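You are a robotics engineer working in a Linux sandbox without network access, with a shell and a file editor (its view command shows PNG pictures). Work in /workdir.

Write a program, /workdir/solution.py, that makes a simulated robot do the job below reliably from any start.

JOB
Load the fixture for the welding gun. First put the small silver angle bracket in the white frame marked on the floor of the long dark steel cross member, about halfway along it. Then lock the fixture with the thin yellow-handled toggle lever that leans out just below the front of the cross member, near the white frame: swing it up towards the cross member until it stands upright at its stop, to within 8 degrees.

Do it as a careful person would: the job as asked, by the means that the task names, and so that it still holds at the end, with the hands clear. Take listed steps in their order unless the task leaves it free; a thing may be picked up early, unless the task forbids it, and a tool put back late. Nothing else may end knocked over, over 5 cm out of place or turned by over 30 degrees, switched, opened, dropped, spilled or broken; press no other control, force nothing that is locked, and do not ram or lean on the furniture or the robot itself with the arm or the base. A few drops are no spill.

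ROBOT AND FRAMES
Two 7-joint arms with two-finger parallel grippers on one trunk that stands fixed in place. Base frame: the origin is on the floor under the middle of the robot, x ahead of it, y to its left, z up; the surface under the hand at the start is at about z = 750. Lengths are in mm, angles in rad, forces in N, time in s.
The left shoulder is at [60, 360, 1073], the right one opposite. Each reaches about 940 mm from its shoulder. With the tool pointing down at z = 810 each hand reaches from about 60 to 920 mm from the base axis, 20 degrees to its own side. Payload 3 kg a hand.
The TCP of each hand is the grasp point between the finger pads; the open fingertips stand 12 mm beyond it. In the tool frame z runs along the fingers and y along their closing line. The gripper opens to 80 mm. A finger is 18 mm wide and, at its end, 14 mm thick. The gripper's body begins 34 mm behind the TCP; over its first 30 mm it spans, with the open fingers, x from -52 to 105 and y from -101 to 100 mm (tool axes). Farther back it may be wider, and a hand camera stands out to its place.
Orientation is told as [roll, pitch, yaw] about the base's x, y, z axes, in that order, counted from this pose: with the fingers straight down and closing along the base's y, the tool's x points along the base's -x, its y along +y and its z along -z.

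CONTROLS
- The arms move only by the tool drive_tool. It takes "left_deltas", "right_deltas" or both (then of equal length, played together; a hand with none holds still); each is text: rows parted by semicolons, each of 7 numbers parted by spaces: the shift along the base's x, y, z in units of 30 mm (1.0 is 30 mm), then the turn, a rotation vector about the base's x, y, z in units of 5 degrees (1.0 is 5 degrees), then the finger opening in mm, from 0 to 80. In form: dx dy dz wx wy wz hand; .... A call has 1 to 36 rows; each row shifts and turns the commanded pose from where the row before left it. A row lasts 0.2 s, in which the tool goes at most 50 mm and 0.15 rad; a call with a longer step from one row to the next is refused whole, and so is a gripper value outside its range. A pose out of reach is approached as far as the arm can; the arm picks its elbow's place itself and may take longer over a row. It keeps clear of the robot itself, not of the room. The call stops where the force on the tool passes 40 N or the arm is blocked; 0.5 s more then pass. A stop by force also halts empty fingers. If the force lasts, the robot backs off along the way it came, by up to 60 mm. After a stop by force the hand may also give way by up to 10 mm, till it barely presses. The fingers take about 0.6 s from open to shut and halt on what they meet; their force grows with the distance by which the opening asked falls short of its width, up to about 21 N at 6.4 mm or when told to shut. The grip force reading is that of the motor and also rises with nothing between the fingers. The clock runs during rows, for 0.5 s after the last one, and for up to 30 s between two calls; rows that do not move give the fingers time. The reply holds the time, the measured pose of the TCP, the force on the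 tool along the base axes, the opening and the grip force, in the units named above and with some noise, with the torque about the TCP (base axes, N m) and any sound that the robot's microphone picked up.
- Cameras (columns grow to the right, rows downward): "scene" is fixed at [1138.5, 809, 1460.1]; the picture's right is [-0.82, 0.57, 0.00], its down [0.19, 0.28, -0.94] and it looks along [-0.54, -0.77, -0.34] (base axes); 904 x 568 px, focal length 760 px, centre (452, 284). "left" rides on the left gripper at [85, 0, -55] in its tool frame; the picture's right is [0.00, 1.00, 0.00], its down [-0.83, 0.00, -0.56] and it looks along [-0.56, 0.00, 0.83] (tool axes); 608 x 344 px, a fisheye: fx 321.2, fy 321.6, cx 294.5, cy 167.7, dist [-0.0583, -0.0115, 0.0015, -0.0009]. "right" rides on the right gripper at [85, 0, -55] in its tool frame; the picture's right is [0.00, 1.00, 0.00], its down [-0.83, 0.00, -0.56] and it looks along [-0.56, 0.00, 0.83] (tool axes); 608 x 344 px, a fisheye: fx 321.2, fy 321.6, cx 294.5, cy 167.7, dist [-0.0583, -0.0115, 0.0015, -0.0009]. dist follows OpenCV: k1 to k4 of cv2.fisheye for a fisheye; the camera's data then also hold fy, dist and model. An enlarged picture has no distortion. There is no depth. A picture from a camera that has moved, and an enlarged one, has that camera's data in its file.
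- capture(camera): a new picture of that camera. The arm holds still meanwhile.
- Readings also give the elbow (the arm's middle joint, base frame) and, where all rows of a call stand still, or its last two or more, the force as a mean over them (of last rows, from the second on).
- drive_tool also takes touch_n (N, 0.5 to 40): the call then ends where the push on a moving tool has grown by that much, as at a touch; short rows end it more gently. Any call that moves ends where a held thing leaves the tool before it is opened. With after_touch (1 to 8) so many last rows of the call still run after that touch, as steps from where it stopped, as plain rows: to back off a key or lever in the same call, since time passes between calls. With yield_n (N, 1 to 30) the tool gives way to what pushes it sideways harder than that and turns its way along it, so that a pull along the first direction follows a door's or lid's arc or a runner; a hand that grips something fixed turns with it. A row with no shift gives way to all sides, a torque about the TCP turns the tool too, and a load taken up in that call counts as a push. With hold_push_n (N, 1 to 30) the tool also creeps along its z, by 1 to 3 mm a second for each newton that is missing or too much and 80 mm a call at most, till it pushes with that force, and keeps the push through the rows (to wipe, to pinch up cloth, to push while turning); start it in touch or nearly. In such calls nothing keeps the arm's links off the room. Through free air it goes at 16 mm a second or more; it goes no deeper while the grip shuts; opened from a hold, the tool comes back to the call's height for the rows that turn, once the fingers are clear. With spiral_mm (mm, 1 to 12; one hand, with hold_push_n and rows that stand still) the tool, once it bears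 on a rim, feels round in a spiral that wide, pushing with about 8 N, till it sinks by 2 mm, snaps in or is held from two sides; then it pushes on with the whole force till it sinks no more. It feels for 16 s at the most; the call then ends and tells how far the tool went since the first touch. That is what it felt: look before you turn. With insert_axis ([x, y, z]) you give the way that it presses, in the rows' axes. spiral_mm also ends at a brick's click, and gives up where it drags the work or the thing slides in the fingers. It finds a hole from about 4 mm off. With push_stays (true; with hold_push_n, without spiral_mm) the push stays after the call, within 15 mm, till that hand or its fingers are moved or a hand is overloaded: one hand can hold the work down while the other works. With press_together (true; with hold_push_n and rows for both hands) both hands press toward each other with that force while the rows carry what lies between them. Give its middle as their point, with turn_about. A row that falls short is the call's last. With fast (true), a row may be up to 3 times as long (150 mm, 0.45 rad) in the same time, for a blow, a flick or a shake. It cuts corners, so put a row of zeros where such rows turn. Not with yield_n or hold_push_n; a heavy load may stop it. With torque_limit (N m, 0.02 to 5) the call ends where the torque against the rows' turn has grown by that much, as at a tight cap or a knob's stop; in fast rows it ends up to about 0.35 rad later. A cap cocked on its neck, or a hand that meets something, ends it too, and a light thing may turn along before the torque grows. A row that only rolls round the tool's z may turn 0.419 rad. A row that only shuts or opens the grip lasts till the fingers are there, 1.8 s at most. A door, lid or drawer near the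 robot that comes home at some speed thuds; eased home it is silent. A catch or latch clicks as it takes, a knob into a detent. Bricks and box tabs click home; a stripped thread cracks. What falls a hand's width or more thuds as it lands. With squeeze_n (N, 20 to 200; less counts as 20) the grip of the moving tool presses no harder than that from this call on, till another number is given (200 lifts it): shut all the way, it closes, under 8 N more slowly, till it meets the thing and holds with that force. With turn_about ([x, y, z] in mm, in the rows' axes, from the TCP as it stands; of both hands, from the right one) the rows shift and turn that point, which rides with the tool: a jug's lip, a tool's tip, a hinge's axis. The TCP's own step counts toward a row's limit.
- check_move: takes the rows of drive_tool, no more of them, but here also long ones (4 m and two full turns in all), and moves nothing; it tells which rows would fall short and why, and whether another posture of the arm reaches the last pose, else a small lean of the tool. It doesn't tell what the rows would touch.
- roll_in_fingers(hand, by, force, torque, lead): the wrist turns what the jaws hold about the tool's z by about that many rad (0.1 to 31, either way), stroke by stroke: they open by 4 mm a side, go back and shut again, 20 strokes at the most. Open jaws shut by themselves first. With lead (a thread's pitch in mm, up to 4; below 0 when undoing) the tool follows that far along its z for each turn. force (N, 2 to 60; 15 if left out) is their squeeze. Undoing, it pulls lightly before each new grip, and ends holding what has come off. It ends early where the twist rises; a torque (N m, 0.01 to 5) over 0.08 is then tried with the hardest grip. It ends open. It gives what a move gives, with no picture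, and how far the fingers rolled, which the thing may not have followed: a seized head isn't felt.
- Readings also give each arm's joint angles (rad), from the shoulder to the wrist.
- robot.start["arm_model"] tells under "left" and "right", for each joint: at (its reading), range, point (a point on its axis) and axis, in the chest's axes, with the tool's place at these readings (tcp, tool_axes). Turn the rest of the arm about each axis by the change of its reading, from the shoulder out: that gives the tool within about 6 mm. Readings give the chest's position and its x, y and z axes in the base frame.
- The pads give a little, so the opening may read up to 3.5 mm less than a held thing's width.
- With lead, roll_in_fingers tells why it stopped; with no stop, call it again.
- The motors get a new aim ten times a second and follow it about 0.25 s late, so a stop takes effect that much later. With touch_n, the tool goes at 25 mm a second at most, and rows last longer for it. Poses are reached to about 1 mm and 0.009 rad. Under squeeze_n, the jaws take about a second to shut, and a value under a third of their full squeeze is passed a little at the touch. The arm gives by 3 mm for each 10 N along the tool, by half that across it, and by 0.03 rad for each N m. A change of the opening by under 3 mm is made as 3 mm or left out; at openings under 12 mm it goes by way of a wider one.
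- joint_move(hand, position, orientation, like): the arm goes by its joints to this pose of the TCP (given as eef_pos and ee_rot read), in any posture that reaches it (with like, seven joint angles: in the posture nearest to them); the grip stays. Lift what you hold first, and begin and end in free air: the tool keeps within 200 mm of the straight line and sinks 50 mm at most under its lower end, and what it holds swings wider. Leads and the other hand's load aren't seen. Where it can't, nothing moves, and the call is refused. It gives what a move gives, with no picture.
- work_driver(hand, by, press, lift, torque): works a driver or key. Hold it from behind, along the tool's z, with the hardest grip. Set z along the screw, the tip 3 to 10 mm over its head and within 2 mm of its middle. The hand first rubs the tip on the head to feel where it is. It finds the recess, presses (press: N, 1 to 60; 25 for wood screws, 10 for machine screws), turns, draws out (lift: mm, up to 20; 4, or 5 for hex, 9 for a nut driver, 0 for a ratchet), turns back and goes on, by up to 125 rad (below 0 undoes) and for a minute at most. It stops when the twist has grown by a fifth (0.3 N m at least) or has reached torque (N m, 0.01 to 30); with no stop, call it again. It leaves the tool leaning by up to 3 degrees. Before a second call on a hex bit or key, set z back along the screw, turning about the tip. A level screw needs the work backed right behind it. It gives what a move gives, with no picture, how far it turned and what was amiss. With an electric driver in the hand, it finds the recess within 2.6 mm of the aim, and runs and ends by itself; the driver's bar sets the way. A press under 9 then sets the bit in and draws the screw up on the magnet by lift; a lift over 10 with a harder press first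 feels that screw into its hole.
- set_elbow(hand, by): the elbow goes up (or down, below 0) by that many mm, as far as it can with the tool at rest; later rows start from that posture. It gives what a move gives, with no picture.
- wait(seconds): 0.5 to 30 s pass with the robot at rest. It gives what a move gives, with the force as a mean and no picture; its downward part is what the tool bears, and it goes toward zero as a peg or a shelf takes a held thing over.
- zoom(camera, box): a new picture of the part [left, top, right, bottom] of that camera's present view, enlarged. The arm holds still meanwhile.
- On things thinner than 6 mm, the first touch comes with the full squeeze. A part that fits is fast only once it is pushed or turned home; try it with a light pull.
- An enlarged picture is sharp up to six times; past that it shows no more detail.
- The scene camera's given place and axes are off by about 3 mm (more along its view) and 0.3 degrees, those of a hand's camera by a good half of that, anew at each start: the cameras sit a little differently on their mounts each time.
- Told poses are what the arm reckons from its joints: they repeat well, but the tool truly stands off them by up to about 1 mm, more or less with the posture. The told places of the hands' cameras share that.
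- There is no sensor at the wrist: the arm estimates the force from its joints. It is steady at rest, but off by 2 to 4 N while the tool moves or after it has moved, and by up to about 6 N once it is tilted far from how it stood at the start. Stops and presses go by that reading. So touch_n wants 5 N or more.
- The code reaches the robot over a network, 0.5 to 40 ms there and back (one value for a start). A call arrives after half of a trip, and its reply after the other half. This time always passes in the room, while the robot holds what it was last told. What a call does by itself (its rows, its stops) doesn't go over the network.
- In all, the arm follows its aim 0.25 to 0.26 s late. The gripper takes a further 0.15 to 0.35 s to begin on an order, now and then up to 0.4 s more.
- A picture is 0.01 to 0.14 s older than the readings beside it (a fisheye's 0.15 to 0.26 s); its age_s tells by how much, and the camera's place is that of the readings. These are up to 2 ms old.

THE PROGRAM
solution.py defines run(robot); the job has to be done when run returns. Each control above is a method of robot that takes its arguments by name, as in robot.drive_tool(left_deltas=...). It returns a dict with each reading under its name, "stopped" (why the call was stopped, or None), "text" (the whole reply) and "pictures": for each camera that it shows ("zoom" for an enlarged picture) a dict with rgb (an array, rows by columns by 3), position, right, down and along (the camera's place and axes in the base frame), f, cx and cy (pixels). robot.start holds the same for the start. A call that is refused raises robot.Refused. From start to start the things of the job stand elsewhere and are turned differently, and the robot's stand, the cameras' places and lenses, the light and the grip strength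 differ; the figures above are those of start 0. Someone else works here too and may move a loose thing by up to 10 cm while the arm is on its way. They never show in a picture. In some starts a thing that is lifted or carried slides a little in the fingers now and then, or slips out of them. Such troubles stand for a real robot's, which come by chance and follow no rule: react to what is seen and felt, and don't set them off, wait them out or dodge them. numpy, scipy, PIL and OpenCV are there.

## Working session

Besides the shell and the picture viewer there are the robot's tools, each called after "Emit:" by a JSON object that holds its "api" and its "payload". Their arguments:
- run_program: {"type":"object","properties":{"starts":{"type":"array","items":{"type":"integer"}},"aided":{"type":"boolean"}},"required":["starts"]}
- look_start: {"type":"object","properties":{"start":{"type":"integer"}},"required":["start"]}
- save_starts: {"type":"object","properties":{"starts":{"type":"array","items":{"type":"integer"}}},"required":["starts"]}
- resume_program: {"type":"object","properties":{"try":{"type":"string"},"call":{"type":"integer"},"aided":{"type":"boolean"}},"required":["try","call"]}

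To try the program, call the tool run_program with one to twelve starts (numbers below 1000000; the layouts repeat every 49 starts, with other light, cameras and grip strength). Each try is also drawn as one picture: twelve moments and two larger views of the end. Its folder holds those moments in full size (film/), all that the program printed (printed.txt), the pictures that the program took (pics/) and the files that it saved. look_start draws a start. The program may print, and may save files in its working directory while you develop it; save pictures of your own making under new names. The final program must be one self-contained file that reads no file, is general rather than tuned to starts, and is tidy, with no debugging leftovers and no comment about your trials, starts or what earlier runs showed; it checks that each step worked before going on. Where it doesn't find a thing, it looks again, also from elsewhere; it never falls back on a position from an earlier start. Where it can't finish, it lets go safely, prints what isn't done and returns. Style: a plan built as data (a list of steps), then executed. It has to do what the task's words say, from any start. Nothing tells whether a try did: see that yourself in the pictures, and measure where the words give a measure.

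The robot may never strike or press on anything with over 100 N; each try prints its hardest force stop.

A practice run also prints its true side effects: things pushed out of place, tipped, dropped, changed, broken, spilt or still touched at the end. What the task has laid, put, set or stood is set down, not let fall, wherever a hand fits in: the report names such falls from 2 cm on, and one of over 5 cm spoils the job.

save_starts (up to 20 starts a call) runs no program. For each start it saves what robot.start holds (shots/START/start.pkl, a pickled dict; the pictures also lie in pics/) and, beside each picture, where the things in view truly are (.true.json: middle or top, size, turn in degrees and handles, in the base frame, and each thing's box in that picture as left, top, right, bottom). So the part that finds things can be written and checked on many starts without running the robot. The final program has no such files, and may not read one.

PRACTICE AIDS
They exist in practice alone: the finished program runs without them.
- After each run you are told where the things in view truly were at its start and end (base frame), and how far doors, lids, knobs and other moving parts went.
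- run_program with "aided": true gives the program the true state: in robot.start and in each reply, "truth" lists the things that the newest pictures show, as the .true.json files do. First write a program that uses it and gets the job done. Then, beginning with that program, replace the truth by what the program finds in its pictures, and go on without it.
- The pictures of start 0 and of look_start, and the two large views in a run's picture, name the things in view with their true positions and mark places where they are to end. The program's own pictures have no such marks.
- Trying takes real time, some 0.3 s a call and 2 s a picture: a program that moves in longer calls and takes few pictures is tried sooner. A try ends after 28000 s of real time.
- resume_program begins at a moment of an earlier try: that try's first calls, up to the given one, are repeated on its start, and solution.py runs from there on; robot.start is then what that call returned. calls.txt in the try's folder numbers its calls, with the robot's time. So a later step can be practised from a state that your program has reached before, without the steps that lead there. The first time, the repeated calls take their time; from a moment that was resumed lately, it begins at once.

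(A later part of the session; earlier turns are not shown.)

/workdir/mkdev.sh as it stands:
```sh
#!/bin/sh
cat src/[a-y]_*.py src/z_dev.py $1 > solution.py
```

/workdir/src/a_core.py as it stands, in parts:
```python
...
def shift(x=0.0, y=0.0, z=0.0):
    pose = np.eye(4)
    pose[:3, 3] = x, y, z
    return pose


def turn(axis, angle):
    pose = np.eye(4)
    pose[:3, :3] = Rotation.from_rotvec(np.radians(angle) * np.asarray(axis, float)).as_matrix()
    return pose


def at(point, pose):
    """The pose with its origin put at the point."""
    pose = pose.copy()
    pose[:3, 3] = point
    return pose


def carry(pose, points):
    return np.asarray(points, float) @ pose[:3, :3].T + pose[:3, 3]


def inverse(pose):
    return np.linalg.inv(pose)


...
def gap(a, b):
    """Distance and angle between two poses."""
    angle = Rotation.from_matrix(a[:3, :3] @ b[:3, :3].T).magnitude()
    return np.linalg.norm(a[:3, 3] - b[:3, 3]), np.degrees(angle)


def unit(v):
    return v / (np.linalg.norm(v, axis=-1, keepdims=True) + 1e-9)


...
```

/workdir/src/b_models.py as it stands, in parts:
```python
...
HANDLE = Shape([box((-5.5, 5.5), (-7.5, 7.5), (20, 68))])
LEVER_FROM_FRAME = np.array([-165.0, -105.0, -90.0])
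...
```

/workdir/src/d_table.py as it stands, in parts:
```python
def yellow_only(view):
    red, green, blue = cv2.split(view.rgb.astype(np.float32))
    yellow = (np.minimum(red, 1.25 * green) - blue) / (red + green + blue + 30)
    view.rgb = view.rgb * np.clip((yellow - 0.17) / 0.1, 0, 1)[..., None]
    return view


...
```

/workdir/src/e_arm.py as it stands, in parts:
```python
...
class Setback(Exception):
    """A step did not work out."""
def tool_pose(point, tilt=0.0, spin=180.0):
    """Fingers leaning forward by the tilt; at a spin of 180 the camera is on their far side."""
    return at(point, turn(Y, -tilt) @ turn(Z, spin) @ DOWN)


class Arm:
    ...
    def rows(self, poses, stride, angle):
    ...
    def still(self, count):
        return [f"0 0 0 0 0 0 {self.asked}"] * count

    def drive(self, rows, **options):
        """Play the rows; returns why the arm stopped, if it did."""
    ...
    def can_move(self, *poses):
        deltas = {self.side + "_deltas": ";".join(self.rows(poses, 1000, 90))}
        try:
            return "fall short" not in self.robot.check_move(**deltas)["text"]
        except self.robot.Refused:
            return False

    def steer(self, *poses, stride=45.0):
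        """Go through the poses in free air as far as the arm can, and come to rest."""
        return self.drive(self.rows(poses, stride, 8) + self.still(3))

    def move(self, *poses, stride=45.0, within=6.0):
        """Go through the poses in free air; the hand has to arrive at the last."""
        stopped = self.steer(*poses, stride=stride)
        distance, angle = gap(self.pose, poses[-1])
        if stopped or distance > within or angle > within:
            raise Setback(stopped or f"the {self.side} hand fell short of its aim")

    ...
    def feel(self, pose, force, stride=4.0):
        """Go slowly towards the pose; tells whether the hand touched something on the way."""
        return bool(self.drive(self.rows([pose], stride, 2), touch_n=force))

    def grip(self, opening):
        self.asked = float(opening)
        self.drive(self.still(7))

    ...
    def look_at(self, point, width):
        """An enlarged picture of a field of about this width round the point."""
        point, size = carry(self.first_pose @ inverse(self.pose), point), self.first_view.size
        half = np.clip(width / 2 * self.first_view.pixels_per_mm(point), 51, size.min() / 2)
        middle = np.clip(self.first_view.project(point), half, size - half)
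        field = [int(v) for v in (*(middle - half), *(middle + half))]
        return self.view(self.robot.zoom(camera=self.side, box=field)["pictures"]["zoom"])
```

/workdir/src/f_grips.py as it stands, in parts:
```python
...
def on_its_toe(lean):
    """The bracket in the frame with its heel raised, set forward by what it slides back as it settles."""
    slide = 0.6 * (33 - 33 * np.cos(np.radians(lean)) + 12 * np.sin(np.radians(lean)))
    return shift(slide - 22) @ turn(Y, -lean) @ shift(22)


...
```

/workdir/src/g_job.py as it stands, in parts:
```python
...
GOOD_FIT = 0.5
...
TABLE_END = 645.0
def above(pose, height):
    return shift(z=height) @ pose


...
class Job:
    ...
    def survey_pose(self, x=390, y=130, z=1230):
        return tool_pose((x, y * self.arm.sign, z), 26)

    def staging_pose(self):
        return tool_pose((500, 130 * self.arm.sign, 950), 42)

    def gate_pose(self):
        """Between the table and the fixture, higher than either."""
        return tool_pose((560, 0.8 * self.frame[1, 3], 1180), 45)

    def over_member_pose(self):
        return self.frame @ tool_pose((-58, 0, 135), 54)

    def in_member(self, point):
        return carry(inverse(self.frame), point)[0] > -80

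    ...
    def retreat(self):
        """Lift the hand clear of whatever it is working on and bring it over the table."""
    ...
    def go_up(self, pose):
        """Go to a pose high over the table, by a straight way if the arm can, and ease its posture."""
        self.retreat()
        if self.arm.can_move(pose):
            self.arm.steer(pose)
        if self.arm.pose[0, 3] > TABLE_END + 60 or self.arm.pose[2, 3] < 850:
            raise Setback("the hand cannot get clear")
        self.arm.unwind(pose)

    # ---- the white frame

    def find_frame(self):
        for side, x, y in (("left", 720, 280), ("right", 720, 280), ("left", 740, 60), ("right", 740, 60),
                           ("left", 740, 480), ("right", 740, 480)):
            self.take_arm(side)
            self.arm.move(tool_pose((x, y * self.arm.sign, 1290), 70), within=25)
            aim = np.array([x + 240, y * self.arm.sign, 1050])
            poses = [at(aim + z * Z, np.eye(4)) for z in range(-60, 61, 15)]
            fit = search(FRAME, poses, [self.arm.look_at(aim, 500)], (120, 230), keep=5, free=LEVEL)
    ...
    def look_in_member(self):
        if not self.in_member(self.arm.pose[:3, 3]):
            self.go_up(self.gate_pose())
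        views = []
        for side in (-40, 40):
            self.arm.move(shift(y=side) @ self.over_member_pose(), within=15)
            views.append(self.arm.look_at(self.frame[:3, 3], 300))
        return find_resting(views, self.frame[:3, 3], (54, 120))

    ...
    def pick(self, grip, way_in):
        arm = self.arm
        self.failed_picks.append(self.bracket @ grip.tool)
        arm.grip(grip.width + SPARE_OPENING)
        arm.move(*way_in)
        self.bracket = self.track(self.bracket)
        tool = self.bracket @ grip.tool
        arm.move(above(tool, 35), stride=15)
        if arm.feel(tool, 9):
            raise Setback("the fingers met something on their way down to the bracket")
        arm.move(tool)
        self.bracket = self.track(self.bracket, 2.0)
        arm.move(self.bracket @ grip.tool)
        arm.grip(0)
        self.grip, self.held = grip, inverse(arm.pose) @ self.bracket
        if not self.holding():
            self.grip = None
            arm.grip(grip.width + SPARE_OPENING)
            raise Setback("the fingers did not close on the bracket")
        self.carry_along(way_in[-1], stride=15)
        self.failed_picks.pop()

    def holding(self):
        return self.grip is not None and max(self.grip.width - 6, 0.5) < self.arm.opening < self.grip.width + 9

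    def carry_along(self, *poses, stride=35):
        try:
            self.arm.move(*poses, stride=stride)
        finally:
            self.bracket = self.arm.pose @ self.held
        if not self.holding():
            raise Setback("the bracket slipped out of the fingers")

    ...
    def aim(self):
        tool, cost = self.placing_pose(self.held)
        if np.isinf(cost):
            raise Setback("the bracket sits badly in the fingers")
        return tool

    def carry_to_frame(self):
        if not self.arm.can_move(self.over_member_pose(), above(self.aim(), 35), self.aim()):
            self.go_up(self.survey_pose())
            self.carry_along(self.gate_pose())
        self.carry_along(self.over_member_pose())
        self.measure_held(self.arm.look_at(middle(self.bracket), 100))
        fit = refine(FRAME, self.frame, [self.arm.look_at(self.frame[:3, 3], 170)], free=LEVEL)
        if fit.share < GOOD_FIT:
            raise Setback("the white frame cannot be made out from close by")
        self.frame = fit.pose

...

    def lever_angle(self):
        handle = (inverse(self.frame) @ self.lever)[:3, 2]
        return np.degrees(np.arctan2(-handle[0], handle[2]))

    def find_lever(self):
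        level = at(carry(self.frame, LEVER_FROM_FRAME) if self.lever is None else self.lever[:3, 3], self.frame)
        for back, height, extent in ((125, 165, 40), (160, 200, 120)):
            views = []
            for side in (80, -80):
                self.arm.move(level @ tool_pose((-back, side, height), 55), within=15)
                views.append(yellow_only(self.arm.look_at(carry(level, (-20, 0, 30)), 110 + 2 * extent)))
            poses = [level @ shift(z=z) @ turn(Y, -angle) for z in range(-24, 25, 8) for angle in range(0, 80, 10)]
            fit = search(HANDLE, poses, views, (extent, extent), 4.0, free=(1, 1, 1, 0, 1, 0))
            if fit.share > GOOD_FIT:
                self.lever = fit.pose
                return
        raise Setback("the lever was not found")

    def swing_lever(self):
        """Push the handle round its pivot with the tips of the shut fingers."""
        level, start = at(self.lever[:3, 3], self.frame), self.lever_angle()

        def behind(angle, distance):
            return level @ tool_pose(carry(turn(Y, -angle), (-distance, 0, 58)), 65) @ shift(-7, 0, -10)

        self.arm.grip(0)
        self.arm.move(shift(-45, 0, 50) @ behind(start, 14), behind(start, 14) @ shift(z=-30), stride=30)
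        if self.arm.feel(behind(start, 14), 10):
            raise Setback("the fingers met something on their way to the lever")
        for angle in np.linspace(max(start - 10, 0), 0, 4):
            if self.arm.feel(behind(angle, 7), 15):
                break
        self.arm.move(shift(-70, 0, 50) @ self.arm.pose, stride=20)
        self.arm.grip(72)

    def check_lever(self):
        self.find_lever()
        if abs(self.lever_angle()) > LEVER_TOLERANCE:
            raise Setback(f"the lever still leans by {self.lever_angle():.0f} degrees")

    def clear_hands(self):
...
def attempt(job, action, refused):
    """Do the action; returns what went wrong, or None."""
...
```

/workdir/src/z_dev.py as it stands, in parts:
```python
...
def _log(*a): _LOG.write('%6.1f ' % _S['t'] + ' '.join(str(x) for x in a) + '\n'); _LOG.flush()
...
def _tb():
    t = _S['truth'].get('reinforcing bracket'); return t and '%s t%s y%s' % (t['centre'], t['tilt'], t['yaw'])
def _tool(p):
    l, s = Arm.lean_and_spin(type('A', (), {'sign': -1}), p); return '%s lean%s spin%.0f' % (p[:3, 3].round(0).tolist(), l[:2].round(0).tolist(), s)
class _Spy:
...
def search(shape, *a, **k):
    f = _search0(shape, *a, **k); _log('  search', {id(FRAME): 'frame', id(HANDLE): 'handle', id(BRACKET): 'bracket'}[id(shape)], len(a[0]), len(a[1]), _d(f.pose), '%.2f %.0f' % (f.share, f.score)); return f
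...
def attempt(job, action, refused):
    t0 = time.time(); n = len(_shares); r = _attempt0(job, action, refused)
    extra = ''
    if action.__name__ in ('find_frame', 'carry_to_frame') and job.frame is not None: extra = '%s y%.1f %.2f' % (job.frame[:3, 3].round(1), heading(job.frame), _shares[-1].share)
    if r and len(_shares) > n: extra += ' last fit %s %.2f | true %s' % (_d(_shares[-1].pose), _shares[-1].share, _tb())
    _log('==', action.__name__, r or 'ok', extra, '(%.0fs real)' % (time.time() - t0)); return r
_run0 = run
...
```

View /workdir/v/a.png

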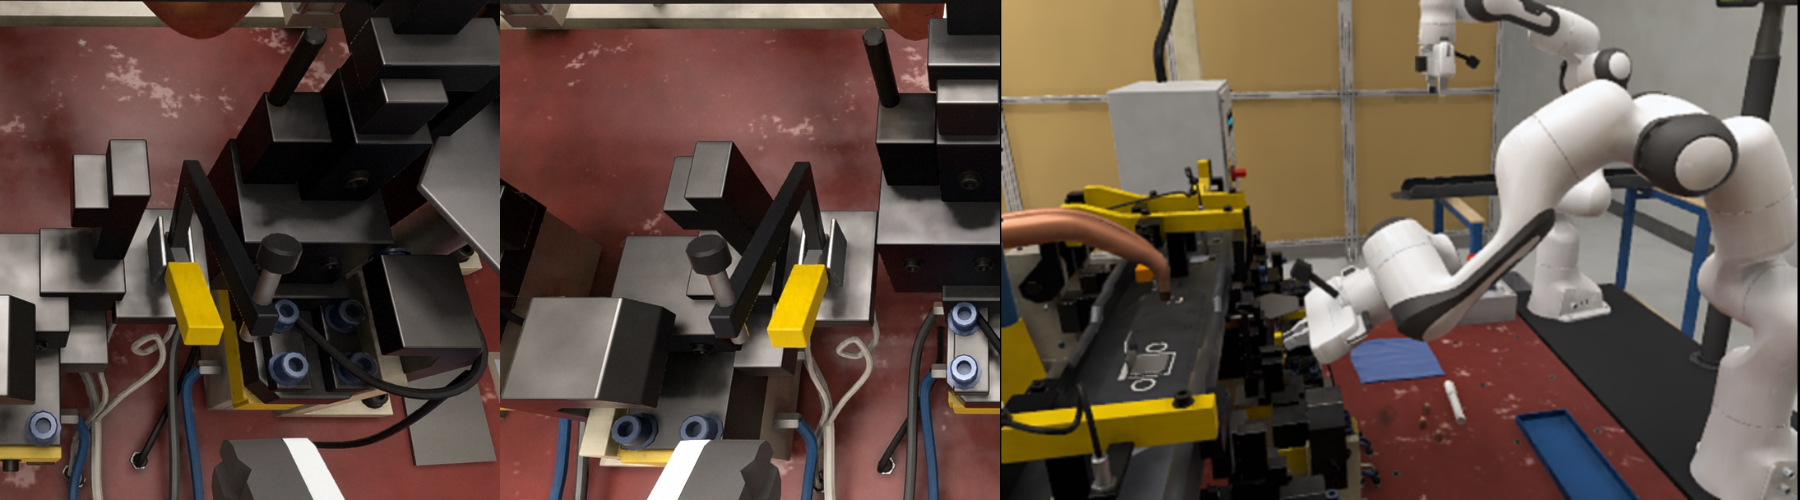

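```bash
cd /workdir && python - <<'EOF'
def sub(f,a,b,n=1):
    s=open(f).read(); assert s.count(a)>=1,(f,a); open(f,'w').write(s.replace(a,b,n))
g='src/g_job.py'
sub(g,'''    # ---- the white frame
''','''    def make_way(self, *poses):
        """Get ready to go through these poses at the fixture; wound-up joints are eased over the table."""
        gate = [self.gate_pose()] if self.arm.pose[0, 3] < TABLE_END else []
        if not self.arm.can_move(*gate, *poses):
            self.go_up(self.survey_pose())
        if self.arm.pose[0, 3] < TABLE_END and gap(self.arm.pose, self.gate_pose())[0] > 10:
            self.arm.move(self.gate_pose(), within=25)

    # ---- the white frame
''')
sub(g,'''        if not self.arm.can_move(self.over_member_pose(), above(self.aim(), 35), self.aim()):
            self.go_up(self.survey_pose())
            self.carry_along(self.gate_pose())
''','''        self.make_way(self.over_member_pose(), above(self.aim(), 35), self.aim())
''')
sub(g,'''        if not self.in_member(self.arm.pose[:3, 3]):
            self.go_up(self.gate_pose())
        views = []
''','''        self.make_way(self.over_member_pose())
        views = []
''')
sub(g,'''            self.grip = None
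        self.retreat()
''','''            self.grip = None
        self.go_up(self.survey_pose())
''')
s=open(g).read()
a=s.index('    def lever_angle(self):'); b=s.index('    def check_lever(self):')
s=s[:a]+'''    def lever_angle(self):
        handle = (inverse(self.frame) @ self.lever)[:3, 2]
        return np.degrees(np.arctan2(-handle[0], handle[2]))

    def pivot(self):
        """The lever's pivot, in the fixture's attitude; until it is seen, where such a fixture has it."""
        return at(carry(self.frame, LEVER_FROM_FRAME) if self.lever is None else self.lever[:3, 3], self.frame)

    def lever_hand(self, point, tilt):
        """The hand at a point from the pivot, turned out of the arm's own plane so that the wrist stays bent."""
        aside = self.arm.sign * (self.arm.shoulder - self.pivot()[:3, 3])[1]
        yaw = self.arm.sign * np.interp(aside, (40, 140), (10, 0))
        return self.pivot() @ at(point, turn(Z, yaw) @ tool_pose((0, 0, 0), tilt))

    def behind_handle(self, angle, distance):
        """The fingertips at this distance behind the handle's axis, when the lever leans by the angle."""
        return self.lever_hand(carry(turn(Y, -angle), (-distance, 0, 58)), 65) @ shift(-7, 0, -10)

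    def find_lever(self):
        pivot = self.pivot()
        for back, height, extent in ((125, 165, 40), (160, 200, 120)):
            lookouts = [self.lever_hand((-back, side * self.arm.sign, height), 55) for side in (80, -80)]
            self.make_way(*lookouts)
            views = []
            for lookout in lookouts:
                self.arm.move(lookout, within=25)
                views.append(yellow_only(self.arm.look_at(carry(pivot, (-20, 0, 30)), 110 + 2 * extent)))
            poses = [above(pivot, z) @ turn(Y, -angle) for z in range(-24, 25, 8) for angle in range(0, 80, 10)]
            fit = search(HANDLE, poses, views, (extent, extent), 4.0, free=(1, 1, 1, 0, 1, 0))
            if fit.share > GOOD_FIT:
                self.lever = fit.pose
                return
        raise Setback("the lever was not found")

    def swing_lever(self):
        """Push the handle round its pivot with the tips of the shut fingers."""
        start = self.behind_handle(self.lever_angle(), 14)
        way_in = [shift(-45, 0, 50) @ start, start @ shift(z=-30)]
        arc = [self.behind_handle(angle, 7) for angle in np.linspace(max(self.lever_angle() - 10, 0), 0, 4)]
        self.make_way(*way_in, start, *arc)
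        self.arm.grip(0)
        self.arm.move(*way_in, stride=30)
        if self.arm.feel(start, 10):
            raise Setback("the fingers met something on their way to the lever")
        for pose in arc:
            if self.arm.feel(pose, 15):
                break
        self.arm.move(shift(-70, 0, 50) @ self.arm.pose, stride=20, within=25)
        self.arm.grip(72)

'''+s[b:]
open(g,'w').write(s)
sub('src/f_grips.py',"slide = 0.6 * (33 - 33 * np.cos(np.radians(lean)) + 12 * np.sin(np.radians(lean)))","slide = 0.2 * lean")
sub('src/z_dev.py',"extra, '(%.0fs real)'","extra, job.arm and np.round(job.arm.reading[job.arm.side + '_joint angles'], 1).tolist(), '(%.0fs real)'")
EOF
./mkdev.sh
```

```text
(no output)
```

Emit:
{"api": "run_program", "payload": {"starts": [7,36,1,3,4,37], "aided": true}}

```text
start 7: the program ran to its end; ended at 252 s after 179 calls; force stops 0; side effects: none; picture: runs/022_start7/film.png
truly, at the start (base frame, mm): reinforcing bracket middle [251.0, 300.0, 775.0], turned -90.0 degrees; white frame in the cross member top [970.0, 420.0, 1043.0], turned -90.0 degrees; yellow toggle lever middle [779.0, 316.0, 992.0], turned to 60.0 degrees (shut 0.0, open 60.0)
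truly, at the end (base frame, mm): reinforcing bracket middle [970.0, 420.0, 1065.0], turned -90.0 degrees; white frame in the cross member top [970.0, 420.0, 1043.0], turned -90.0 degrees; yellow toggle lever middle [826.0, 316.0, 993.0], turned to -0.1 degrees (shut 0.0, open 60.0); worn electrode cap middle [530.0, 265.0, 761.0], turned -90.0 degrees; steel cross member middle [970.0, 400.0, 1070.0], turned -90.0 degrees; worn electrode cap middle [550.0, 220.0, 761.0], turned -90.0 degrees
truly, parts that move: yellow toggle lever turns from 0 (shut) to 60 (open) degrees: 60 at the start, -0.1 to 60 on the way, -0.1 at the end; inner right clamp arm turns from -3 (shut) to 100 (open) degrees: -0.4 at the start, -0.4 to -0.4 on the way, -0.4 at the end; white jaw button slides from 0 (shut) to 4 (open) mm: -0 at the start, -0 to -0 on the way, -0 at the end; green weld button slides from 0 (shut) to 4 (open) mm: -0 at the start, -0 to -0 on the way, -0 at the end; clamp switch turns from 0 (shut) to 60 (open) degrees: 0 at the start, 0 to 0 on the way, 0 at the end; blue reset button slides from 0 (shut) to 4 (open) mm: -0 at the start, -0 to -0 on the way, -0 at the end; weld switch turns from 0 (shut) to 60 (open) degrees: 0 at the start, 0 to 0 on the way, 0 at the end; zero count button slides from 0 (shut) to 4 (open) mm: -0 at the start, -0 to -0 on the way, -0 at the end
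Could not pick up the bracket: the left hand fell short of its aim
Could not pick up the bracket: stopped in row 5 (left hand): the held thing left the tool; the commanded pose is now the measured one
The bracket is in the white frame and the lever is locked.

start 36: the program ran to its end; ended at 111 s after 67 calls; force stops 0; side effects: none; picture: runs/022_start36/film.png
truly, at the start (base frame, mm): reinforcing bracket middle [320.0, 269.0, 775.0], turned -90.0 degrees; white frame in the cross member top [970.0, 420.0, 1043.0], turned -90.0 degrees; yellow toggle lever middle [779.0, 316.0, 992.0], turned to 60.0 degrees (shut 0.0, open 60.0)
truly, at the end (base frame, mm): reinforcing bracket middle [969.0, 421.0, 1065.0], turned -90.0 degrees; white frame in the cross member top [970.0, 420.0, 1043.0], turned -90.0 degrees; yellow toggle lever middle [826.0, 316.0, 993.0], turned to -0.1 degrees (shut 0.0, open 60.0); worn electrode cap middle [530.0, 265.0, 761.0], turned -90.0 degrees; steel cross member middle [970.0, 400.0, 1070.0], turned -90.0 degrees; worn electrode cap middle [550.0, 220.0, 761.0], turned -90.0 degrees
truly, parts that move: yellow toggle lever turns from 0 (shut) to 60 (open) degrees: 60 at the start, -0.1 to 60 on the way, -0.1 at the end; inner right clamp arm turns from -3 (shut) to 100 (open) degrees: -0.4 at the start, -0.4 to -0.4 on the way, -0.4 at the end; inner left clamp arm turns from -3 (shut) to 100 (open) degrees: -0.4 at the start, -0.4 to -0.4 on the way, -0.4 at the end; upper electrode arm turns from -11 (shut) to 4 (open) degrees: 0 at the start, 0 to 0 on the way, 0 at the end; outer left clamp arm turns from -3 (shut) to 100 (open) degrees: -0.4 at the start, -0.4 to -0.4 on the way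, -0.4 at the end
The bracket is in the white frame and the lever is locked.

start 1: the program ran to its end; ended at 140 s after 89 calls; force stops 0; side effects: none; picture: runs/022_start1/film.png
truly, at the start (base frame, mm): reinforcing bracket middle [320.0, 245.0, 775.0], turned -90.0 degrees; white frame in the cross member top [970.0, 320.0, 1043.0], turned -90.0 degrees; yellow toggle lever middle [779.0, 216.0, 992.0], turned to 60.0 degrees (shut 0.0, open 60.0)
truly, at the end (base frame, mm): reinforcing bracket middle [970.0, 321.0, 1065.0], turned -90.0 degrees; yellow toggle lever middle [826.0, 216.0, 993.0], turned to -0.1 degrees (shut 0.0, open 60.0); steel cross member middle [970.0, 300.0, 1070.0], turned -90.0 degrees; worn electrode cap middle [530.0, 165.0, 761.0], turned -90.0 degrees; worn electrode cap middle [550.0, 120.0, 761.0], turned -90.0 degrees
truly, parts that move: yellow toggle lever turns from 0 (shut) to 60 (open) degrees: 60 at the start, -0.1 to 60 on the way, -0.1 at the end; white jaw button slides from 0 (shut) to 4 (open) mm: -0 at the start, -0 to -0 on the way, -0 at the end; inner left clamp arm turns from -3 (shut) to 100 (open) degrees: -0.4 at the start, -0.4 to -0.4 on the way, -0.4 at the end; upper electrode arm turns from -11 (shut) to 4 (open) degrees: 0 at the start, 0 to 0 on the way, 0 at the end; inner right clamp arm turns from -3 (shut) to 100 (open) degrees: -0.4 at the start, -0.4 to -0.4 on the way, -0.4 at the end; outer left clamp arm turns from -3 (shut) to 100 (open) degrees: -0.4 at the start, -0.4 to -0.4 on the way, -0.4 at the end
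Could not pick up the bracket: the bracket is not where it was
The bracket is in the white frame and the lever is locked.

start 3: the program ran to its end; ended at 149 s after 95 calls; force stops 0; side effects: none; picture: runs/022_start3/film.png
truly, at the start (base frame, mm): reinforcing bracket middle [320.0, 13.0, 775.0], turned -90.0 degrees; white frame in the cross member top [970.0, 270.0, 1043.0], turned -90.0 degrees; yellow toggle lever middle [779.0, 166.0, 992.0], turned to 60.0 degrees (shut 0.0, open 60.0)
truly, at the end (base frame, mm): reinforcing bracket middle [970.0, 269.0, 1065.0], turned -90.0 degrees; white frame in the cross member top [970.0, 270.0, 1043.0], turned -90.0 degrees; yellow toggle lever middle [826.0, 166.0, 993.0], turned to -0.1 degrees (shut 0.0, open 60.0); steel cross member middle [970.0, 250.0, 1070.0], turned -90.0 degrees; worn electrode cap middle [530.0, 115.0, 761.0], turned -90.0 degrees; worn electrode cap middle [550.0, 70.0, 761.0], turned -90.0 degrees
truly, parts that move: yellow toggle lever turns from 0 (shut) to 60 (open) degrees: 60 at the start, -0.1 to 60 on the way, -0.1 at the end; clamp switch turns from 0 (shut) to 60 (open) degrees: 0 at the start, 0 to 0 on the way, 0 at the end; blue reset button slides from 0 (shut) to 4 (open) mm: -0 at the start, -0 to -0 on the way, -0 at the end; weld switch turns from 0 (shut) to 60 (open) degrees: 0 at the start, 0 to 0 on the way, 0 at the end; zero count button slides from 0 (shut) to 4 (open) mm: -0 at the start, -0 to -0 on the way, -0 at the end; inner left clamp arm turns from -3 (shut) to 100 (open) degrees: -0.4 at the start, -0.4 to -0.4 on the way, -0.4 at the end; upper electrode arm turns from -11 (shut) to 4 (open) degrees: 0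 at the start, 0 to 0 on the way, 0 at the end; inner right clamp arm turns from -3 (shut) to 100 (open) degrees: -0.4 at the start, -0.4 to -0.4 on the way, -0.4 at the end
Could not pick up the bracket: stopped in row 15 (left hand): the held thing left the tool; the commanded pose is now the measured one
The bracket is in the white frame and the lever is locked.

start 4: the program ran to its end; ended at 104 s after 67 calls; force stops 0; side effects: none; picture: runs/022_start4/film.png
truly, at the start (base frame, mm): reinforcing bracket middle [320.0, 193.0, 775.0], turned -90.0 degrees; white frame in the cross member top [970.0, 270.0, 1043.0], turned -90.0 degrees; yellow toggle lever middle [779.0, 166.0, 992.0], turned to 60.0 degrees (shut 0.0, open 60.0)
truly, at the end (base frame, mm): reinforcing bracket middle [968.0, 270.0, 1065.0], turned -90.0 degrees; white frame in the cross member top [970.0, 270.0, 1043.0], turned -90.0 degrees; yellow toggle lever middle [826.0, 166.0, 993.0], turned to -0.1 degrees (shut 0.0, open 60.0); steel cross member middle [970.0, 250.0, 1070.0], turned -90.0 degrees; worn electrode cap middle [530.0, 115.0, 761.0], turned -90.0 degrees; worn electrode cap middle [550.0, 70.0, 761.0], turned -90.0 degrees
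truly, parts that move: yellow toggle lever turns from 0 (shut) to 60 (open) degrees: 60 at the start, -0.1 to 60 on the way, -0.1 at the end; green weld button slides from 0 (shut) to 4 (open) mm: -0 at the start, -0 to -0 on the way, -0 at the end; white jaw button slides from 0 (shut) to 4 (open) mm: -0 at the start, -0 to -0 on the way, -0 at the end; inner left clamp arm turns from -3 (shut) to 100 (open) degrees: -0.4 at the start, -0.4 to -0.4 on the way, -0.4 at the end; upper electrode arm turns from -11 (shut) to 4 (open) degrees: 0 at the start, 0 to 0 on the way, 0 at the end; inner right clamp arm turns from -3 (shut) to 100 (open) degrees: -0.4 at the start, -0.4 to -0.4 on the way, -0.4 at the end; outer left clamp arm turns from -3 (shut) to 100 (open) degrees: -0.4 at the start, -0.4 to -0.4 on the way, -0.4 at the end
The bracket is in the white frame and the lever is locked.

start 37: the program ran to its end; ended at 146 s after 94 calls; force stops 0; side effects: none; picture: runs/022_start37/film.png
truly, at the start (base frame, mm): reinforcing bracket middle [320.0, 138.0, 775.0], turned -90.0 degrees; white frame in the cross member top [970.0, 170.0, 1043.0], turned -90.0 degrees; yellow toggle lever middle [779.0, 66.0, 992.0], turned to 60.0 degrees (shut 0.0, open 60.0)
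truly, at the end (base frame, mm): reinforcing bracket middle [970.0, 169.0, 1065.0], turned -91.0 degrees; white frame in the cross member top [970.0, 170.0, 1043.0], turned -90.0 degrees; yellow toggle lever middle [826.0, 66.0, 993.0], turned to -0.1 degrees (shut 0.0, open 60.0); steel cross member middle [970.0, 150.0, 1070.0], turned -90.0 degrees; worn electrode cap middle [530.0, 15.0, 761.0], turned -90.0 degrees
truly, parts that move: yellow toggle lever turns from 0 (shut) to 60 (open) degrees: 60 at the start, -0.1 to 60 on the way, -0.1 at the end; inner left clamp arm turns from -3 (shut) to 100 (open) degrees: -0.4 at the start, -0.4 to -0.4 on the way, -0.4 at the end; upper electrode arm turns from -11 (shut) to 4 (open) degrees: 0 at the start, 0 to 0 on the way, 0 at the end; inner right clamp arm turns from -3 (shut) to 100 (open) degrees: -0.4 at the start, -0.4 to -0.4 on the way, -0.4 at the end; outer left clamp arm turns from -3 (shut) to 100 (open) degrees: -0.4 at the start, -0.4 to -0.4 on the way, -0.4 at the end
Could not pick up the bracket: stopped in row 7 (left hand): the held thing left the tool; the commanded pose is now the measured one
The bracket is in the white frame and the lever is locked.
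```

```bash
cd /workdir && for d in runs/022_*; do echo $d; grep -E "swing_lever|failed|check:|Traceback|cannot|not " $d/log.txt | cut -c1-190 | head -12; done
```

```text
runs/022_start1
  29.9   check: left hand would fall short: row 1, 2, 3 (row 1: joint 4 at its end (1 is at the shoulder); short by 146.0 mm and 0.279 rad; another posture of the arm
  29.9   check: left hand would fall short: row 2 (row 2: the arm would meet the robot's body; short by 10.0 mm and 0.0 rad; another posture of the arm reaches the la
  29.9   check: left hand would fall short: row 1, 2, 3 (row 1: joint 4 at its end (1 is at the shoulder); short by 145.0 mm and 0.279 rad; another posture of the arm
  40.6 == fetch_bracket the bracket is not where it was  last fit [321.8, 243.9, 775.0] t1.6 y-91.0 0.04 | true [312.0, 173.0, 775.0] t0 y-92.0 [0.0, -0.2, 0.5, 3.0, -2.5, 0.5, -0.1] (33s re
  42.6   check: left hand would fall short: row 1 (row 1: joint 5, 6 at its end (1 is at the shoulder); short by 175.0 mm and 0.157 rad; another posture of the arm re
  60.0   check: left hand would fall short: row 1, 2, 3 (row 1: the arm would meet the robot's body; short by 142.0 mm and 0.244 rad; another posture of the arm reach
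 130.7 == swing_lever ok  [0.1, 0.2, 0.1, 2.0, -2.4, 0.2, -0.7] (14s real)
runs/022_start3
  53.5   move failed [547.0, 198.0, 1133.0] lean[-0.0, -44.0] spin180 aim [560.0, 215.0, 1180.0] lean[0.0, -45.0] spin180 [0.332, -0.387, -0.045, 2.564, -0.785, 0.293, -2.183]
 140.6 == swing_lever ok  [1.0, 0.4, -0.8, 1.9, -2.3, 0.1, -0.5] (12s real)
runs/022_start36
  29.9   check: left hand would fall short: row 1, 2, 3 (row 1: the arm would meet the robot's body; short by 136.0 mm and 0.157 rad; another posture of the arm reach
 102.2 == swing_lever ok  [2.1, -0.4, -1.9, 2.1, -2.3, 0.5, -1.0] (14s real)
runs/022_start37
  50.0   move failed [340.0, 137.0, 849.0] lean[-0.0, -31.0] spin180 aim [341.0, 137.0, 849.0] lean[0.0, -31.0] spin180 [0.309, -0.031, 0.316, 2.813, -1.874, 0.312, -0.696]
 136.7 == swing_lever ok  [0.3, 0.3, 0.1, 1.9, -1.9, 0.4, -1.0] (13s real)
runs/022_start4
  29.1   check: left hand would fall short: row 1, 2, 3 (row 1: the arm would meet the robot's body; short by 146.0 mm and 0.262 rad; another posture of the arm reach
  95.3 == swing_lever ok  [0.7, 0.3, -0.4, 1.9, -2.3, 0.2, -0.7] (12s real)
runs/022_start7
  29.0   check: left hand would fall short: row 1, 2, 3 (row 1: the arm would meet the robot's body; short by 117.0 mm and 0.262 rad; another posture of the arm reach
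  29.0   check: left hand would fall short: row 2, 3, 4 (row 2: joint 2, 4 at its end (1 is at the shoulder); short by 75.0 mm and 0.175 rad; another posture of the a
  29.0   check: left hand would fall short: row 1, 2, 3 (row 1: the arm would meet the robot's body; short by 117.0 mm and 0.262 rad; another posture of the arm reach
  29.0   check: left hand would fall short: row 2, 3, 4 (row 2: joint 2, 4 at its end (1 is at the shoulder); short by 75.0 mm and 0.175 rad; another posture of the a
  29.0   check: left hand would fall short: row 1, 2, 3 (row 1: the arm would meet the robot's body; short by 142.0 mm and 0.192 rad; another posture of the arm reach
  29.0   check: left hand would fall short: row 2, 3, 4 (row 2: joint 4 at its end (1 is at the shoulder); short by 119.0 mm and 0.227 rad; another posture of the arm
  29.0   check: left hand would fall short: row 1, 2, 3 (row 1: the arm would meet the robot's body; short by 142.0 mm and 0.192 rad; another posture of the arm reach
  29.0   check: left hand would fall short: row 2, 3, 4 (row 2: joint 4 at its end (1 is at the shoulder); short by 119.0 mm and 0.227 rad; another posture of the arm
  29.0   check: left hand would fall short: row 1, 2, 3 (row 1: the arm would meet the robot's body; short by 51.0 mm and 0.157 rad; another posture of the arm reache
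  29.0   check: left hand would fall short: row 2, 3, 4 (row 2: joint 4, 7 at its end (1 is at the shoulder); short by 19.0 mm and 0.052 rad; another posture of the a
  29.0   check: left hand would fall short: row 1, 2, 3 (row 1: the arm would meet the robot's body; short by 51.0 mm and 0.157 rad; another posture of the arm reache
  29.0   check: left hand would fall short: row 2, 3, 4 (row 2: joint 4, 7 at its end (1 is at the shoulder); short by 19.0 mm and 0.052 rad; another posture of the a
```

```bash
cd /workdir && cat > p2.py <<'EOF'

def run(robot):
    robot = _Spy(robot)
    try: _stress(robot)
    except Exception: _log(traceback.format_exc()); raise
    finally: pickle.dump(_S['views'], open('views.pkl', 'wb'))
def _things(job):
    job.go_up(job.survey_pose()); r = job.arm.robot.capture(camera=job.arm.side)
    return [t for t in r['truth'] if 'centre' in t and t['centre'][2] < 800]
def _moved(a, b):
    out = []
    for t in a:
        if t['name'].startswith('reinf'): continue
        c = [u for u in b if u['name'] == t['name']]
        if c:
            d = min(np.linalg.norm(np.subtract(u['centre'], t['centre'])) for u in c)
            if d > 4: out.append('%s %.0f' % (t['name'], d))
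    return out
def _stress(robot, N=7):
    job = Job(robot); rng = np.random.default_rng(int(abs(robot.start['left_eef_pos'][0] * 10)) + SEED)
    job.find_frame(); arm = job.arm; s = arm.sign; before = _things(job)
    for cycle in range(N + 1):
        land = _tb(); t0 = _S['t']; troubles = []
        for tries in range(9):
            trouble = attempt(job, Job.fetch_bracket, robot.Refused)
            if not trouble: break
            troubles.append(trouble[-70:][:34] if 'left the tool' not in trouble else 'slip'); attempt(job, Job.put_aside, robot.Refused)
        after = _things(job)
        _log('##', cycle, land, 'FAILED' if trouble else 'ok', '%.0fs' % (_S['t'] - t0), troubles, _moved(before, after))
        if trouble or cycle == N: return
        if not job.holding(): before = after; continue
        a, b, c = tool_pose((350, s * rng.uniform(-80, 220), 850), 44), job.staging_pose(), job.gate_pose()
        u = rng.uniform(0, 2); p, q = (a, b) if u < 1 else (b, c); u %= 1
        d = unit((q - p)[:3, 3]); here = at((p + u * (q - p))[:3, 3] - 70 * d, p)
        here[2, 3] = max(here[2, 3], 830)
        if not arm.can_move(job.staging_pose(), here): here = job.staging_pose()
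        arm.steer(job.staging_pose(), here)
        arm.asked = 72.0
        arm.drive(arm.rows([shift(*(100 * d)) @ here], 35, 8) + arm.still(6)); job.grip = None
        job.bracket = arm.pose @ job.held
        _log('   drop at', _tool(arm.pose)); _S['truth'].pop('reinforcing bracket', None)
        before = _things(job)
SEED = 0
EOF
./mkdev.sh p2.py
```

```text
(no output)
```

Emit:
{"api": "run_program", "payload": {"starts": [0,4,17,23,25,36], "aided": true}}

```text
start 0: the program ran to its end; ended at 720 s after 453 calls; force stops 1, the hardest at 40 N; side effects: bracket is still touched; bracket was dropped, not set down; picture: runs/023_start0/film.png
truly, at the start (base frame, mm): reinforcing bracket middle [320.0, -85.0, 775.0], turned -90.0 degrees; white frame in the cross member top [970.0, 220.0, 1043.0], turned -90.0 degrees; yellow toggle lever middle [779.0, 116.0, 992.0], turned to 60.0 degrees (shut 0.0, open 60.0)
truly, at the end (base frame, mm): reinforcing bracket middle [371.0, 130.0, 1215.0], turned -90.0 degrees; white frame in the cross member top [970.0, 220.0, 1043.0], turned -90.0 degrees; yellow toggle lever middle [784.0, 116.0, 995.0], turned to 52.8 degrees (shut 0.0, open 60.0)
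truly, parts that move: yellow toggle lever turns from 0 (shut) to 60 (open) degrees: 60 at the start, 52.8 to 60 on the way, 52.8 at the end; green weld button slides from 0 (shut) to 4 (open) mm: -0 at the start, -0 to -0 on the way, -0 at the end; white jaw button slides from 0 (shut) to 4 (open) mm: -0 at the start, -0 to -0 on the way, -0 at the end; inner left clamp arm turns from -3 (shut) to 100 (open) degrees: -0.4 at the start, -0.4 to -0.4 on the way, -0.4 at the end; clamp switch turns from 0 (shut) to 60 (open) degrees: 0 at the start, 0 to 0 on the way, 0 at the end; blue reset button slides from 0 (shut) to 4 (open) mm: -0 at the start, -0 to -0 on the way, -0 at the end; weld switch turns from 0 (shut) to 60 (open) degrees: 0 at the start, 0 to 0 on the way, 0 at the end; zero count button slides from 0 (shut) to 4 (open) mm: -0 at the start, -0 to -0 on the way, -0 at the end

start 4: the program ran to its end; ended at 385 s after 175 calls; force stops 0; side effects: none; picture: runs/023_start4/film.png
truly, at the start (base frame, mm): reinforcing bracket middle [320.0, 193.0, 775.0], turned -90.0 degrees; white frame in the cross member top [970.0, 270.0, 1043.0], turned -90.0 degrees; yellow toggle lever middle [779.0, 166.0, 992.0], turned to 60.0 degrees (shut 0.0, open 60.0)
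truly, at the end (base frame, mm): reinforcing bracket middle [353.0, 147.0, 784.0], turned -87.0 degrees; white frame in the cross member top [970.0, 270.0, 1043.0], turned -90.0 degrees; yellow toggle lever middle [779.0, 166.0, 992.0], turned to 60.0 degrees (shut 0.0, open 60.0)
truly, parts that move: yellow toggle lever turns from 0 (shut) to 60 (open) degrees: 60 at the start, 60 to 60 on the way, 60 at the end; green weld button slides from 0 (shut) to 4 (open) mm: -0 at the start, -0 to -0 on the way, -0 at the end; white jaw button slides from 0 (shut) to 4 (open) mm: -0 at the start, -0 to -0 on the way, -0 at the end; inner right clamp arm turns from -3 (shut) to 100 (open) degrees: -0.4 at the start, -0.4 to -0.4 on the way, -0.4 at the end; upper electrode arm turns from -11 (shut) to 4 (open) degrees: 0 at the start, 0 to 0 on the way, 0 at the end; inner left clamp arm turns from -3 (shut) to 100 (open) degrees: -0.4 at the start, -0.4 to -0.4 on the way, -0.4 at the end; outer left clamp arm turns from -3 (shut) to 100 (open) degrees: -0.4 at the start, -0.4 to -0.4 on the way, -0.4 at the end

start 17: the program ran to its end; ended at 685 s after 308 calls; force stops 0; side effects: bracket was dropped, not set down; reinforcing bracket was let fall 15 cm into its place; picture: runs/023_start17/film.png
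truly, at the start (base frame, mm): reinforcing bracket middle [320.0, 292.0, 775.0], turned -90.0 degrees; white frame in the cross member top [970.0, 320.0, 1043.0], turned -90.0 degrees; yellow toggle lever middle [779.0, 216.0, 992.0], turned to 60.0 degrees (shut 0.0, open 60.0)
truly, at the end (base frame, mm): reinforcing bracket middle [537.0, 139.0, 780.0], turned -161.0 degrees; white frame in the cross member top [970.0, 320.0, 1043.0], turned -90.0 degrees; yellow toggle lever middle [779.0, 216.0, 992.0], turned to 60.0 degrees (shut 0.0, open 60.0)
truly, parts that move: yellow toggle lever turns from 0 (shut) to 60 (open) degrees: 60 at the start, 60 to 60 on the way, 60 at the end; clamp switch turns from 0 (shut) to 60 (open) degrees: 0 at the start, 0 to 0 on the way, 0 at the end; blue reset button slides from 0 (shut) to 4 (open) mm: -0 at the start, -0 to -0 on the way, -0 at the end; weld switch turns from 0 (shut) to 60 (open) degrees: 0 at the start, 0 to 0 on the way, 0 at the end; inner right clamp arm turns from -3 (shut) to 100 (open) degrees: -0.4 at the start, -0.4 to -0.4 on the way, -0.4 at the end; upper electrode arm turns from -11 (shut) to 4 (open) degrees: 0 at the start, 0 to 0 on the way, 0 at the end; inner left clamp arm turns from -3 (shut) to 100 (open) degrees: -0.4 at the start, -0.4 to -0.4 on the way, -0.4 at the end; outer left clamp arm turns from -3 (shut) to 100 (open) degrees: -0.4 at the start, -0.4 to -0.4 on the way, -0.4 at the end

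start 23: the program ran to its end; ended at 981 s after 602 calls; force stops 0; side effects: bracket is still touched; picture: runs/023_start23/film.png
truly, at the start (base frame, mm): reinforcing bracket middle [320.0, -53.0, 775.0], turned -90.0 degrees; white frame in the cross member top [970.0, 170.0, 1043.0], turned -90.0 degrees; yellow toggle lever middle [779.0, 66.0, 992.0], turned to 60.0 degrees (shut 0.0, open 60.0)
truly, at the end (base frame, mm): reinforcing bracket middle [372.0, 130.0, 1220.0], turned -90.0 degrees; white frame in the cross member top [970.0, 170.0, 1043.0], turned -90.0 degrees; yellow toggle lever middle [779.0, 66.0, 992.0], turned to 59.4 degrees (shut 0.0, open 60.0)
truly, parts that move: yellow toggle lever turns from 0 (shut) to 60 (open) degrees: 60 at the start, 59.4 to 60 on the way, 59.4 at the end; green weld button slides from 0 (shut) to 4 (open) mm: -0 at the start, -0 to -0 on the way, -0 at the end; white jaw button slides from 0 (shut) to 4 (open) mm: -0 at the start, -0 to -0 on the way, -0 at the end; inner left clamp arm turns from -3 (shut) to 100 (open) degrees: -0.4 at the start, -0.4 to -0.4 on the way, -0.4 at the end; clamp switch turns from 0 (shut) to 60 (open) degrees: 0 at the start, 0 to 0 on the way, 0 at the end; blue reset button slides from 0 (shut) to 4 (open) mm: -0 at the start, -0 to -0 on the way, -0 at the end; weld switch turns from 0 (shut) to 60 (open) degrees: 0 at the start, 0 to 0 on the way, 0 at the end; zero count button slides from 0 (shut) to 4 (open) mm: -0 at the start, -0 to -0 on the way, -0 at the end

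start 25: the program ran to its end; ended at 1062 s after 690 calls; force stops 0; side effects: bracket is still touched; bracket was dropped, not set down; reinforcing bracket was let fall 5 cm into its place; picture: runs/023_start25/film.png
truly, at the start (base frame, mm): reinforcing bracket middle [274.0, -300.0, 775.0], turned -90.0 degrees; white frame in the cross member top [970.0, -180.0, 1043.0], turned -90.0 degrees; yellow toggle lever middle [779.0, -284.0, 992.0], turned to 60.0 degrees (shut 0.0, open 60.0)
truly, at the end (base frame, mm): reinforcing bracket middle [371.0, -130.0, 1218.0], turned -89.0 degrees; white frame in the cross member top [970.0, -180.0, 1043.0], turned -90.0 degrees; yellow toggle lever middle [779.0, -284.0, 992.0], turned to 60.0 degrees (shut 0.0, open 60.0)
truly, parts that move: yellow toggle lever turns from 0 (shut) to 60 (open) degrees: 60 at the start, 60 to 60 on the way, 60 at the end; outer left clamp arm turns from -3 (shut) to 100 (open) degrees: -0.4 at the start, -0.4 to -0.4 on the way, -0.4 at the end; inner left clamp arm turns from -3 (shut) to 100 (open) degrees: -0.4 at the start, -0.4 to -0.4 on the way, -0.4 at the end; green weld button slides from 0 (shut) to 4 (open) mm: -0 at the start, -0 to -0 on the way, -0 at the end; white jaw button slides from 0 (shut) to 4 (open) mm: -0 at the start, -0 to -0 on the way, -0 at the end; inner right clamp arm turns from -3 (shut) to 100 (open) degrees: -0.4 at the start, -0.4 to -0.4 on the way, -0.4 at the end

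start 36: the program ran to its end; ended at 635 s after 262 calls; force stops 0; side effects: bracket was dropped, not set down; reinforcing bracket was let fall 21 cm into its place; picture: runs/023_start36/film.png
truly, at the start (base frame, mm): reinforcing bracket middle [320.0, 269.0, 775.0], turned -90.0 degrees; white frame in the cross member top [970.0, 420.0, 1043.0], turned -90.0 degrees; yellow toggle lever middle [779.0, 316.0, 992.0], turned to 60.0 degrees (shut 0.0, open 60.0)
truly, at the end (base frame, mm): reinforcing bracket middle [552.0, 203.0, 781.0], turned -81.0 degrees; white frame in the cross member top [970.0, 420.0, 1043.0], turned -90.0 degrees; yellow toggle lever middle [779.0, 316.0, 992.0], turned to 60.0 degrees (shut 0.0, open 60.0)
truly, parts that move: yellow toggle lever turns from 0 (shut) to 60 (open) degrees: 60 at the start, 60 to 60 on the way, 60 at the end; inner right clamp arm turns from -3 (shut) to 100 (open) degrees: -0.4 at the start, -0.4 to -0.4 on the way, -0.4 at the end; clamp switch turns from 0 (shut) to 60 (open) degrees: 0 at the start, 0 to 0 on the way, 0 at the end; blue reset button slides from 0 (shut) to 4 (open) mm: -0 at the start, -0 to -0 on the way, -0 at the end; weld switch turns from 0 (shut) to 60 (open) degrees: 0 at the start, 0 to 0 on the way, 0 at the end; zero count button slides from 0 (shut) to 4 (open) mm: -0 at the start, -0 to -0 on the way, -0 at the end; program dial turns from 0 (shut) to 90 (open) degrees: 0 at the start, 0 to 0 on the way, 0 at the end; red stop button slides from 0 (shut) to 8 (open) mm: 0 at the start, 0 to 0 on the way, 0 at the end
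```

```bash
cd /workdir; for d in runs/023_*; do echo $d; grep -E "##|Error" $d/log.txt | cut -c8-220 ; done
```

```text
runs/023_start0
## 0 [320.0, -85.0, 775.0] t0 y-90.0 ok 42s [] []
## 1 [360.0, 3.0, 790.0] t0 y-90.0 ok 39s [] []
## 2 [418.0, 96.0, 772.0] t0 y-78.0 ok 41s [] []
## 3 [525.0, 166.0, 772.0] t0 y-90.0 ok 38s [] []
## 4 [562.0, 152.0, 772.0] t90 y-91.0 ok 274s ['hand on something outside); the co', 's are from after the stop); the co', 'hand): the arm was blocked; the co', 'hand): the arm was blocked; the co', 'hand): the ar
## 5 [390.0, 186.0, 772.0] t0 y-91.0 ok 46s [] []
## 6 [446.0, 53.0, 772.0] t90 y-88.0 ok 92s [] []
## 7 [511.0, 155.0, 772.0] t0 y-88.0 ok 44s [] []
runs/023_start17
## 0 [320.0, 292.0, 775.0] t0 y-90.0 ok 72s ['the bracket is not where it was'] []
## 1 [524.0, 232.0, 772.0] t0 y-88.0 ok 133s ['slip'] []
## 2 [537.0, 139.0, 780.0] t33 y-161.0 FAILED 434s ['the hand cannot get at the bracket', 'the hand cannot get at the bracket', 'the hand cannot get at the bracket', 'the hand cannot get at the bracket', 'the hand
runs/023_start23
## 0 [320.0, -53.0, 775.0] t0 y-90.0 ok 70s ['the bracket is not where it was'] []
## 1 [560.0, 127.0, 772.0] t90 y-107.0 ok 267s ['the bracket is not where it was', 'the bracket is not where it was', 'the bracket is not where it was', 'hand on something outside); the co', 'the bracket is not wh
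## 2 [453.0, 59.0, 772.0] t90 y-91.0 ok 92s [] []
## 3 [465.0, 92.0, 772.0] t90 y-90.0 ok 94s [] []
## 4 [472.0, 88.0, 772.0] t90 y-83.0 ok 94s [] []
## 5 [530.0, 130.0, 772.0] t90 y-86.0 ok 87s [] []
## 6 [488.0, 140.0, 772.0] t90 y-90.0 ok 86s [] []
## 7 [459.0, 97.0, 772.0] t90 y-101.0 ok 85s [] []
runs/023_start25
## 0 [274.0, -300.0, 775.0] t0 y-90.0 ok 134s ['the fingers met something on their'] []
## 1 [552.0, -137.0, 772.0] t90 y-103.0 ok 243s ['the fingers met something on their', 'the bracket is not where it was', 'the bracket is not where it was', 'the bracket is not where it was'] []
## 2 [378.0, -178.0, 772.0] t90 y-92.0 ok 93s [] []
## 3 [549.0, -131.0, 772.0] t90 y-89.0 ok 91s [] []
## 4 [441.0, -151.0, 772.0] t90 y-89.0 ok 90s [] []
## 5 [540.0, -128.0, 772.0] t90 y-90.0 ok 85s [] []
## 6 [577.0, -132.0, 772.0] t90 y-89.0 ok 86s [] []
## 7 [573.0, -144.0, 772.0] t90 y-83.0 ok 118s ['the bracket is not where it was'] []
runs/023_start36
## 0 [320.0, 269.0, 775.0] t0 y-90.0 ok 43s [] []
## 1 [549.0, 191.0, 782.0] t90 y-123.0 ok 105s [] []
## 2 [552.0, 203.0, 781.0] t90 y-81.0 FAILED 441s ['the hand cannot get at the bracket', 'the hand cannot get at the bracket', 'the hand cannot get at the bracket', 'the hand cannot get at the bracket', 'the hand 
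runs/023_start4
## 0 [320.0, 193.0, 775.0] t0 y-90.0 FAILED 364s ['the bracket is not where it was', 'slip', 'the hand cannot get at the bracket', 'the hand cannot get at the bracket', 'the hand cannot get at the bracket', 'the h
```

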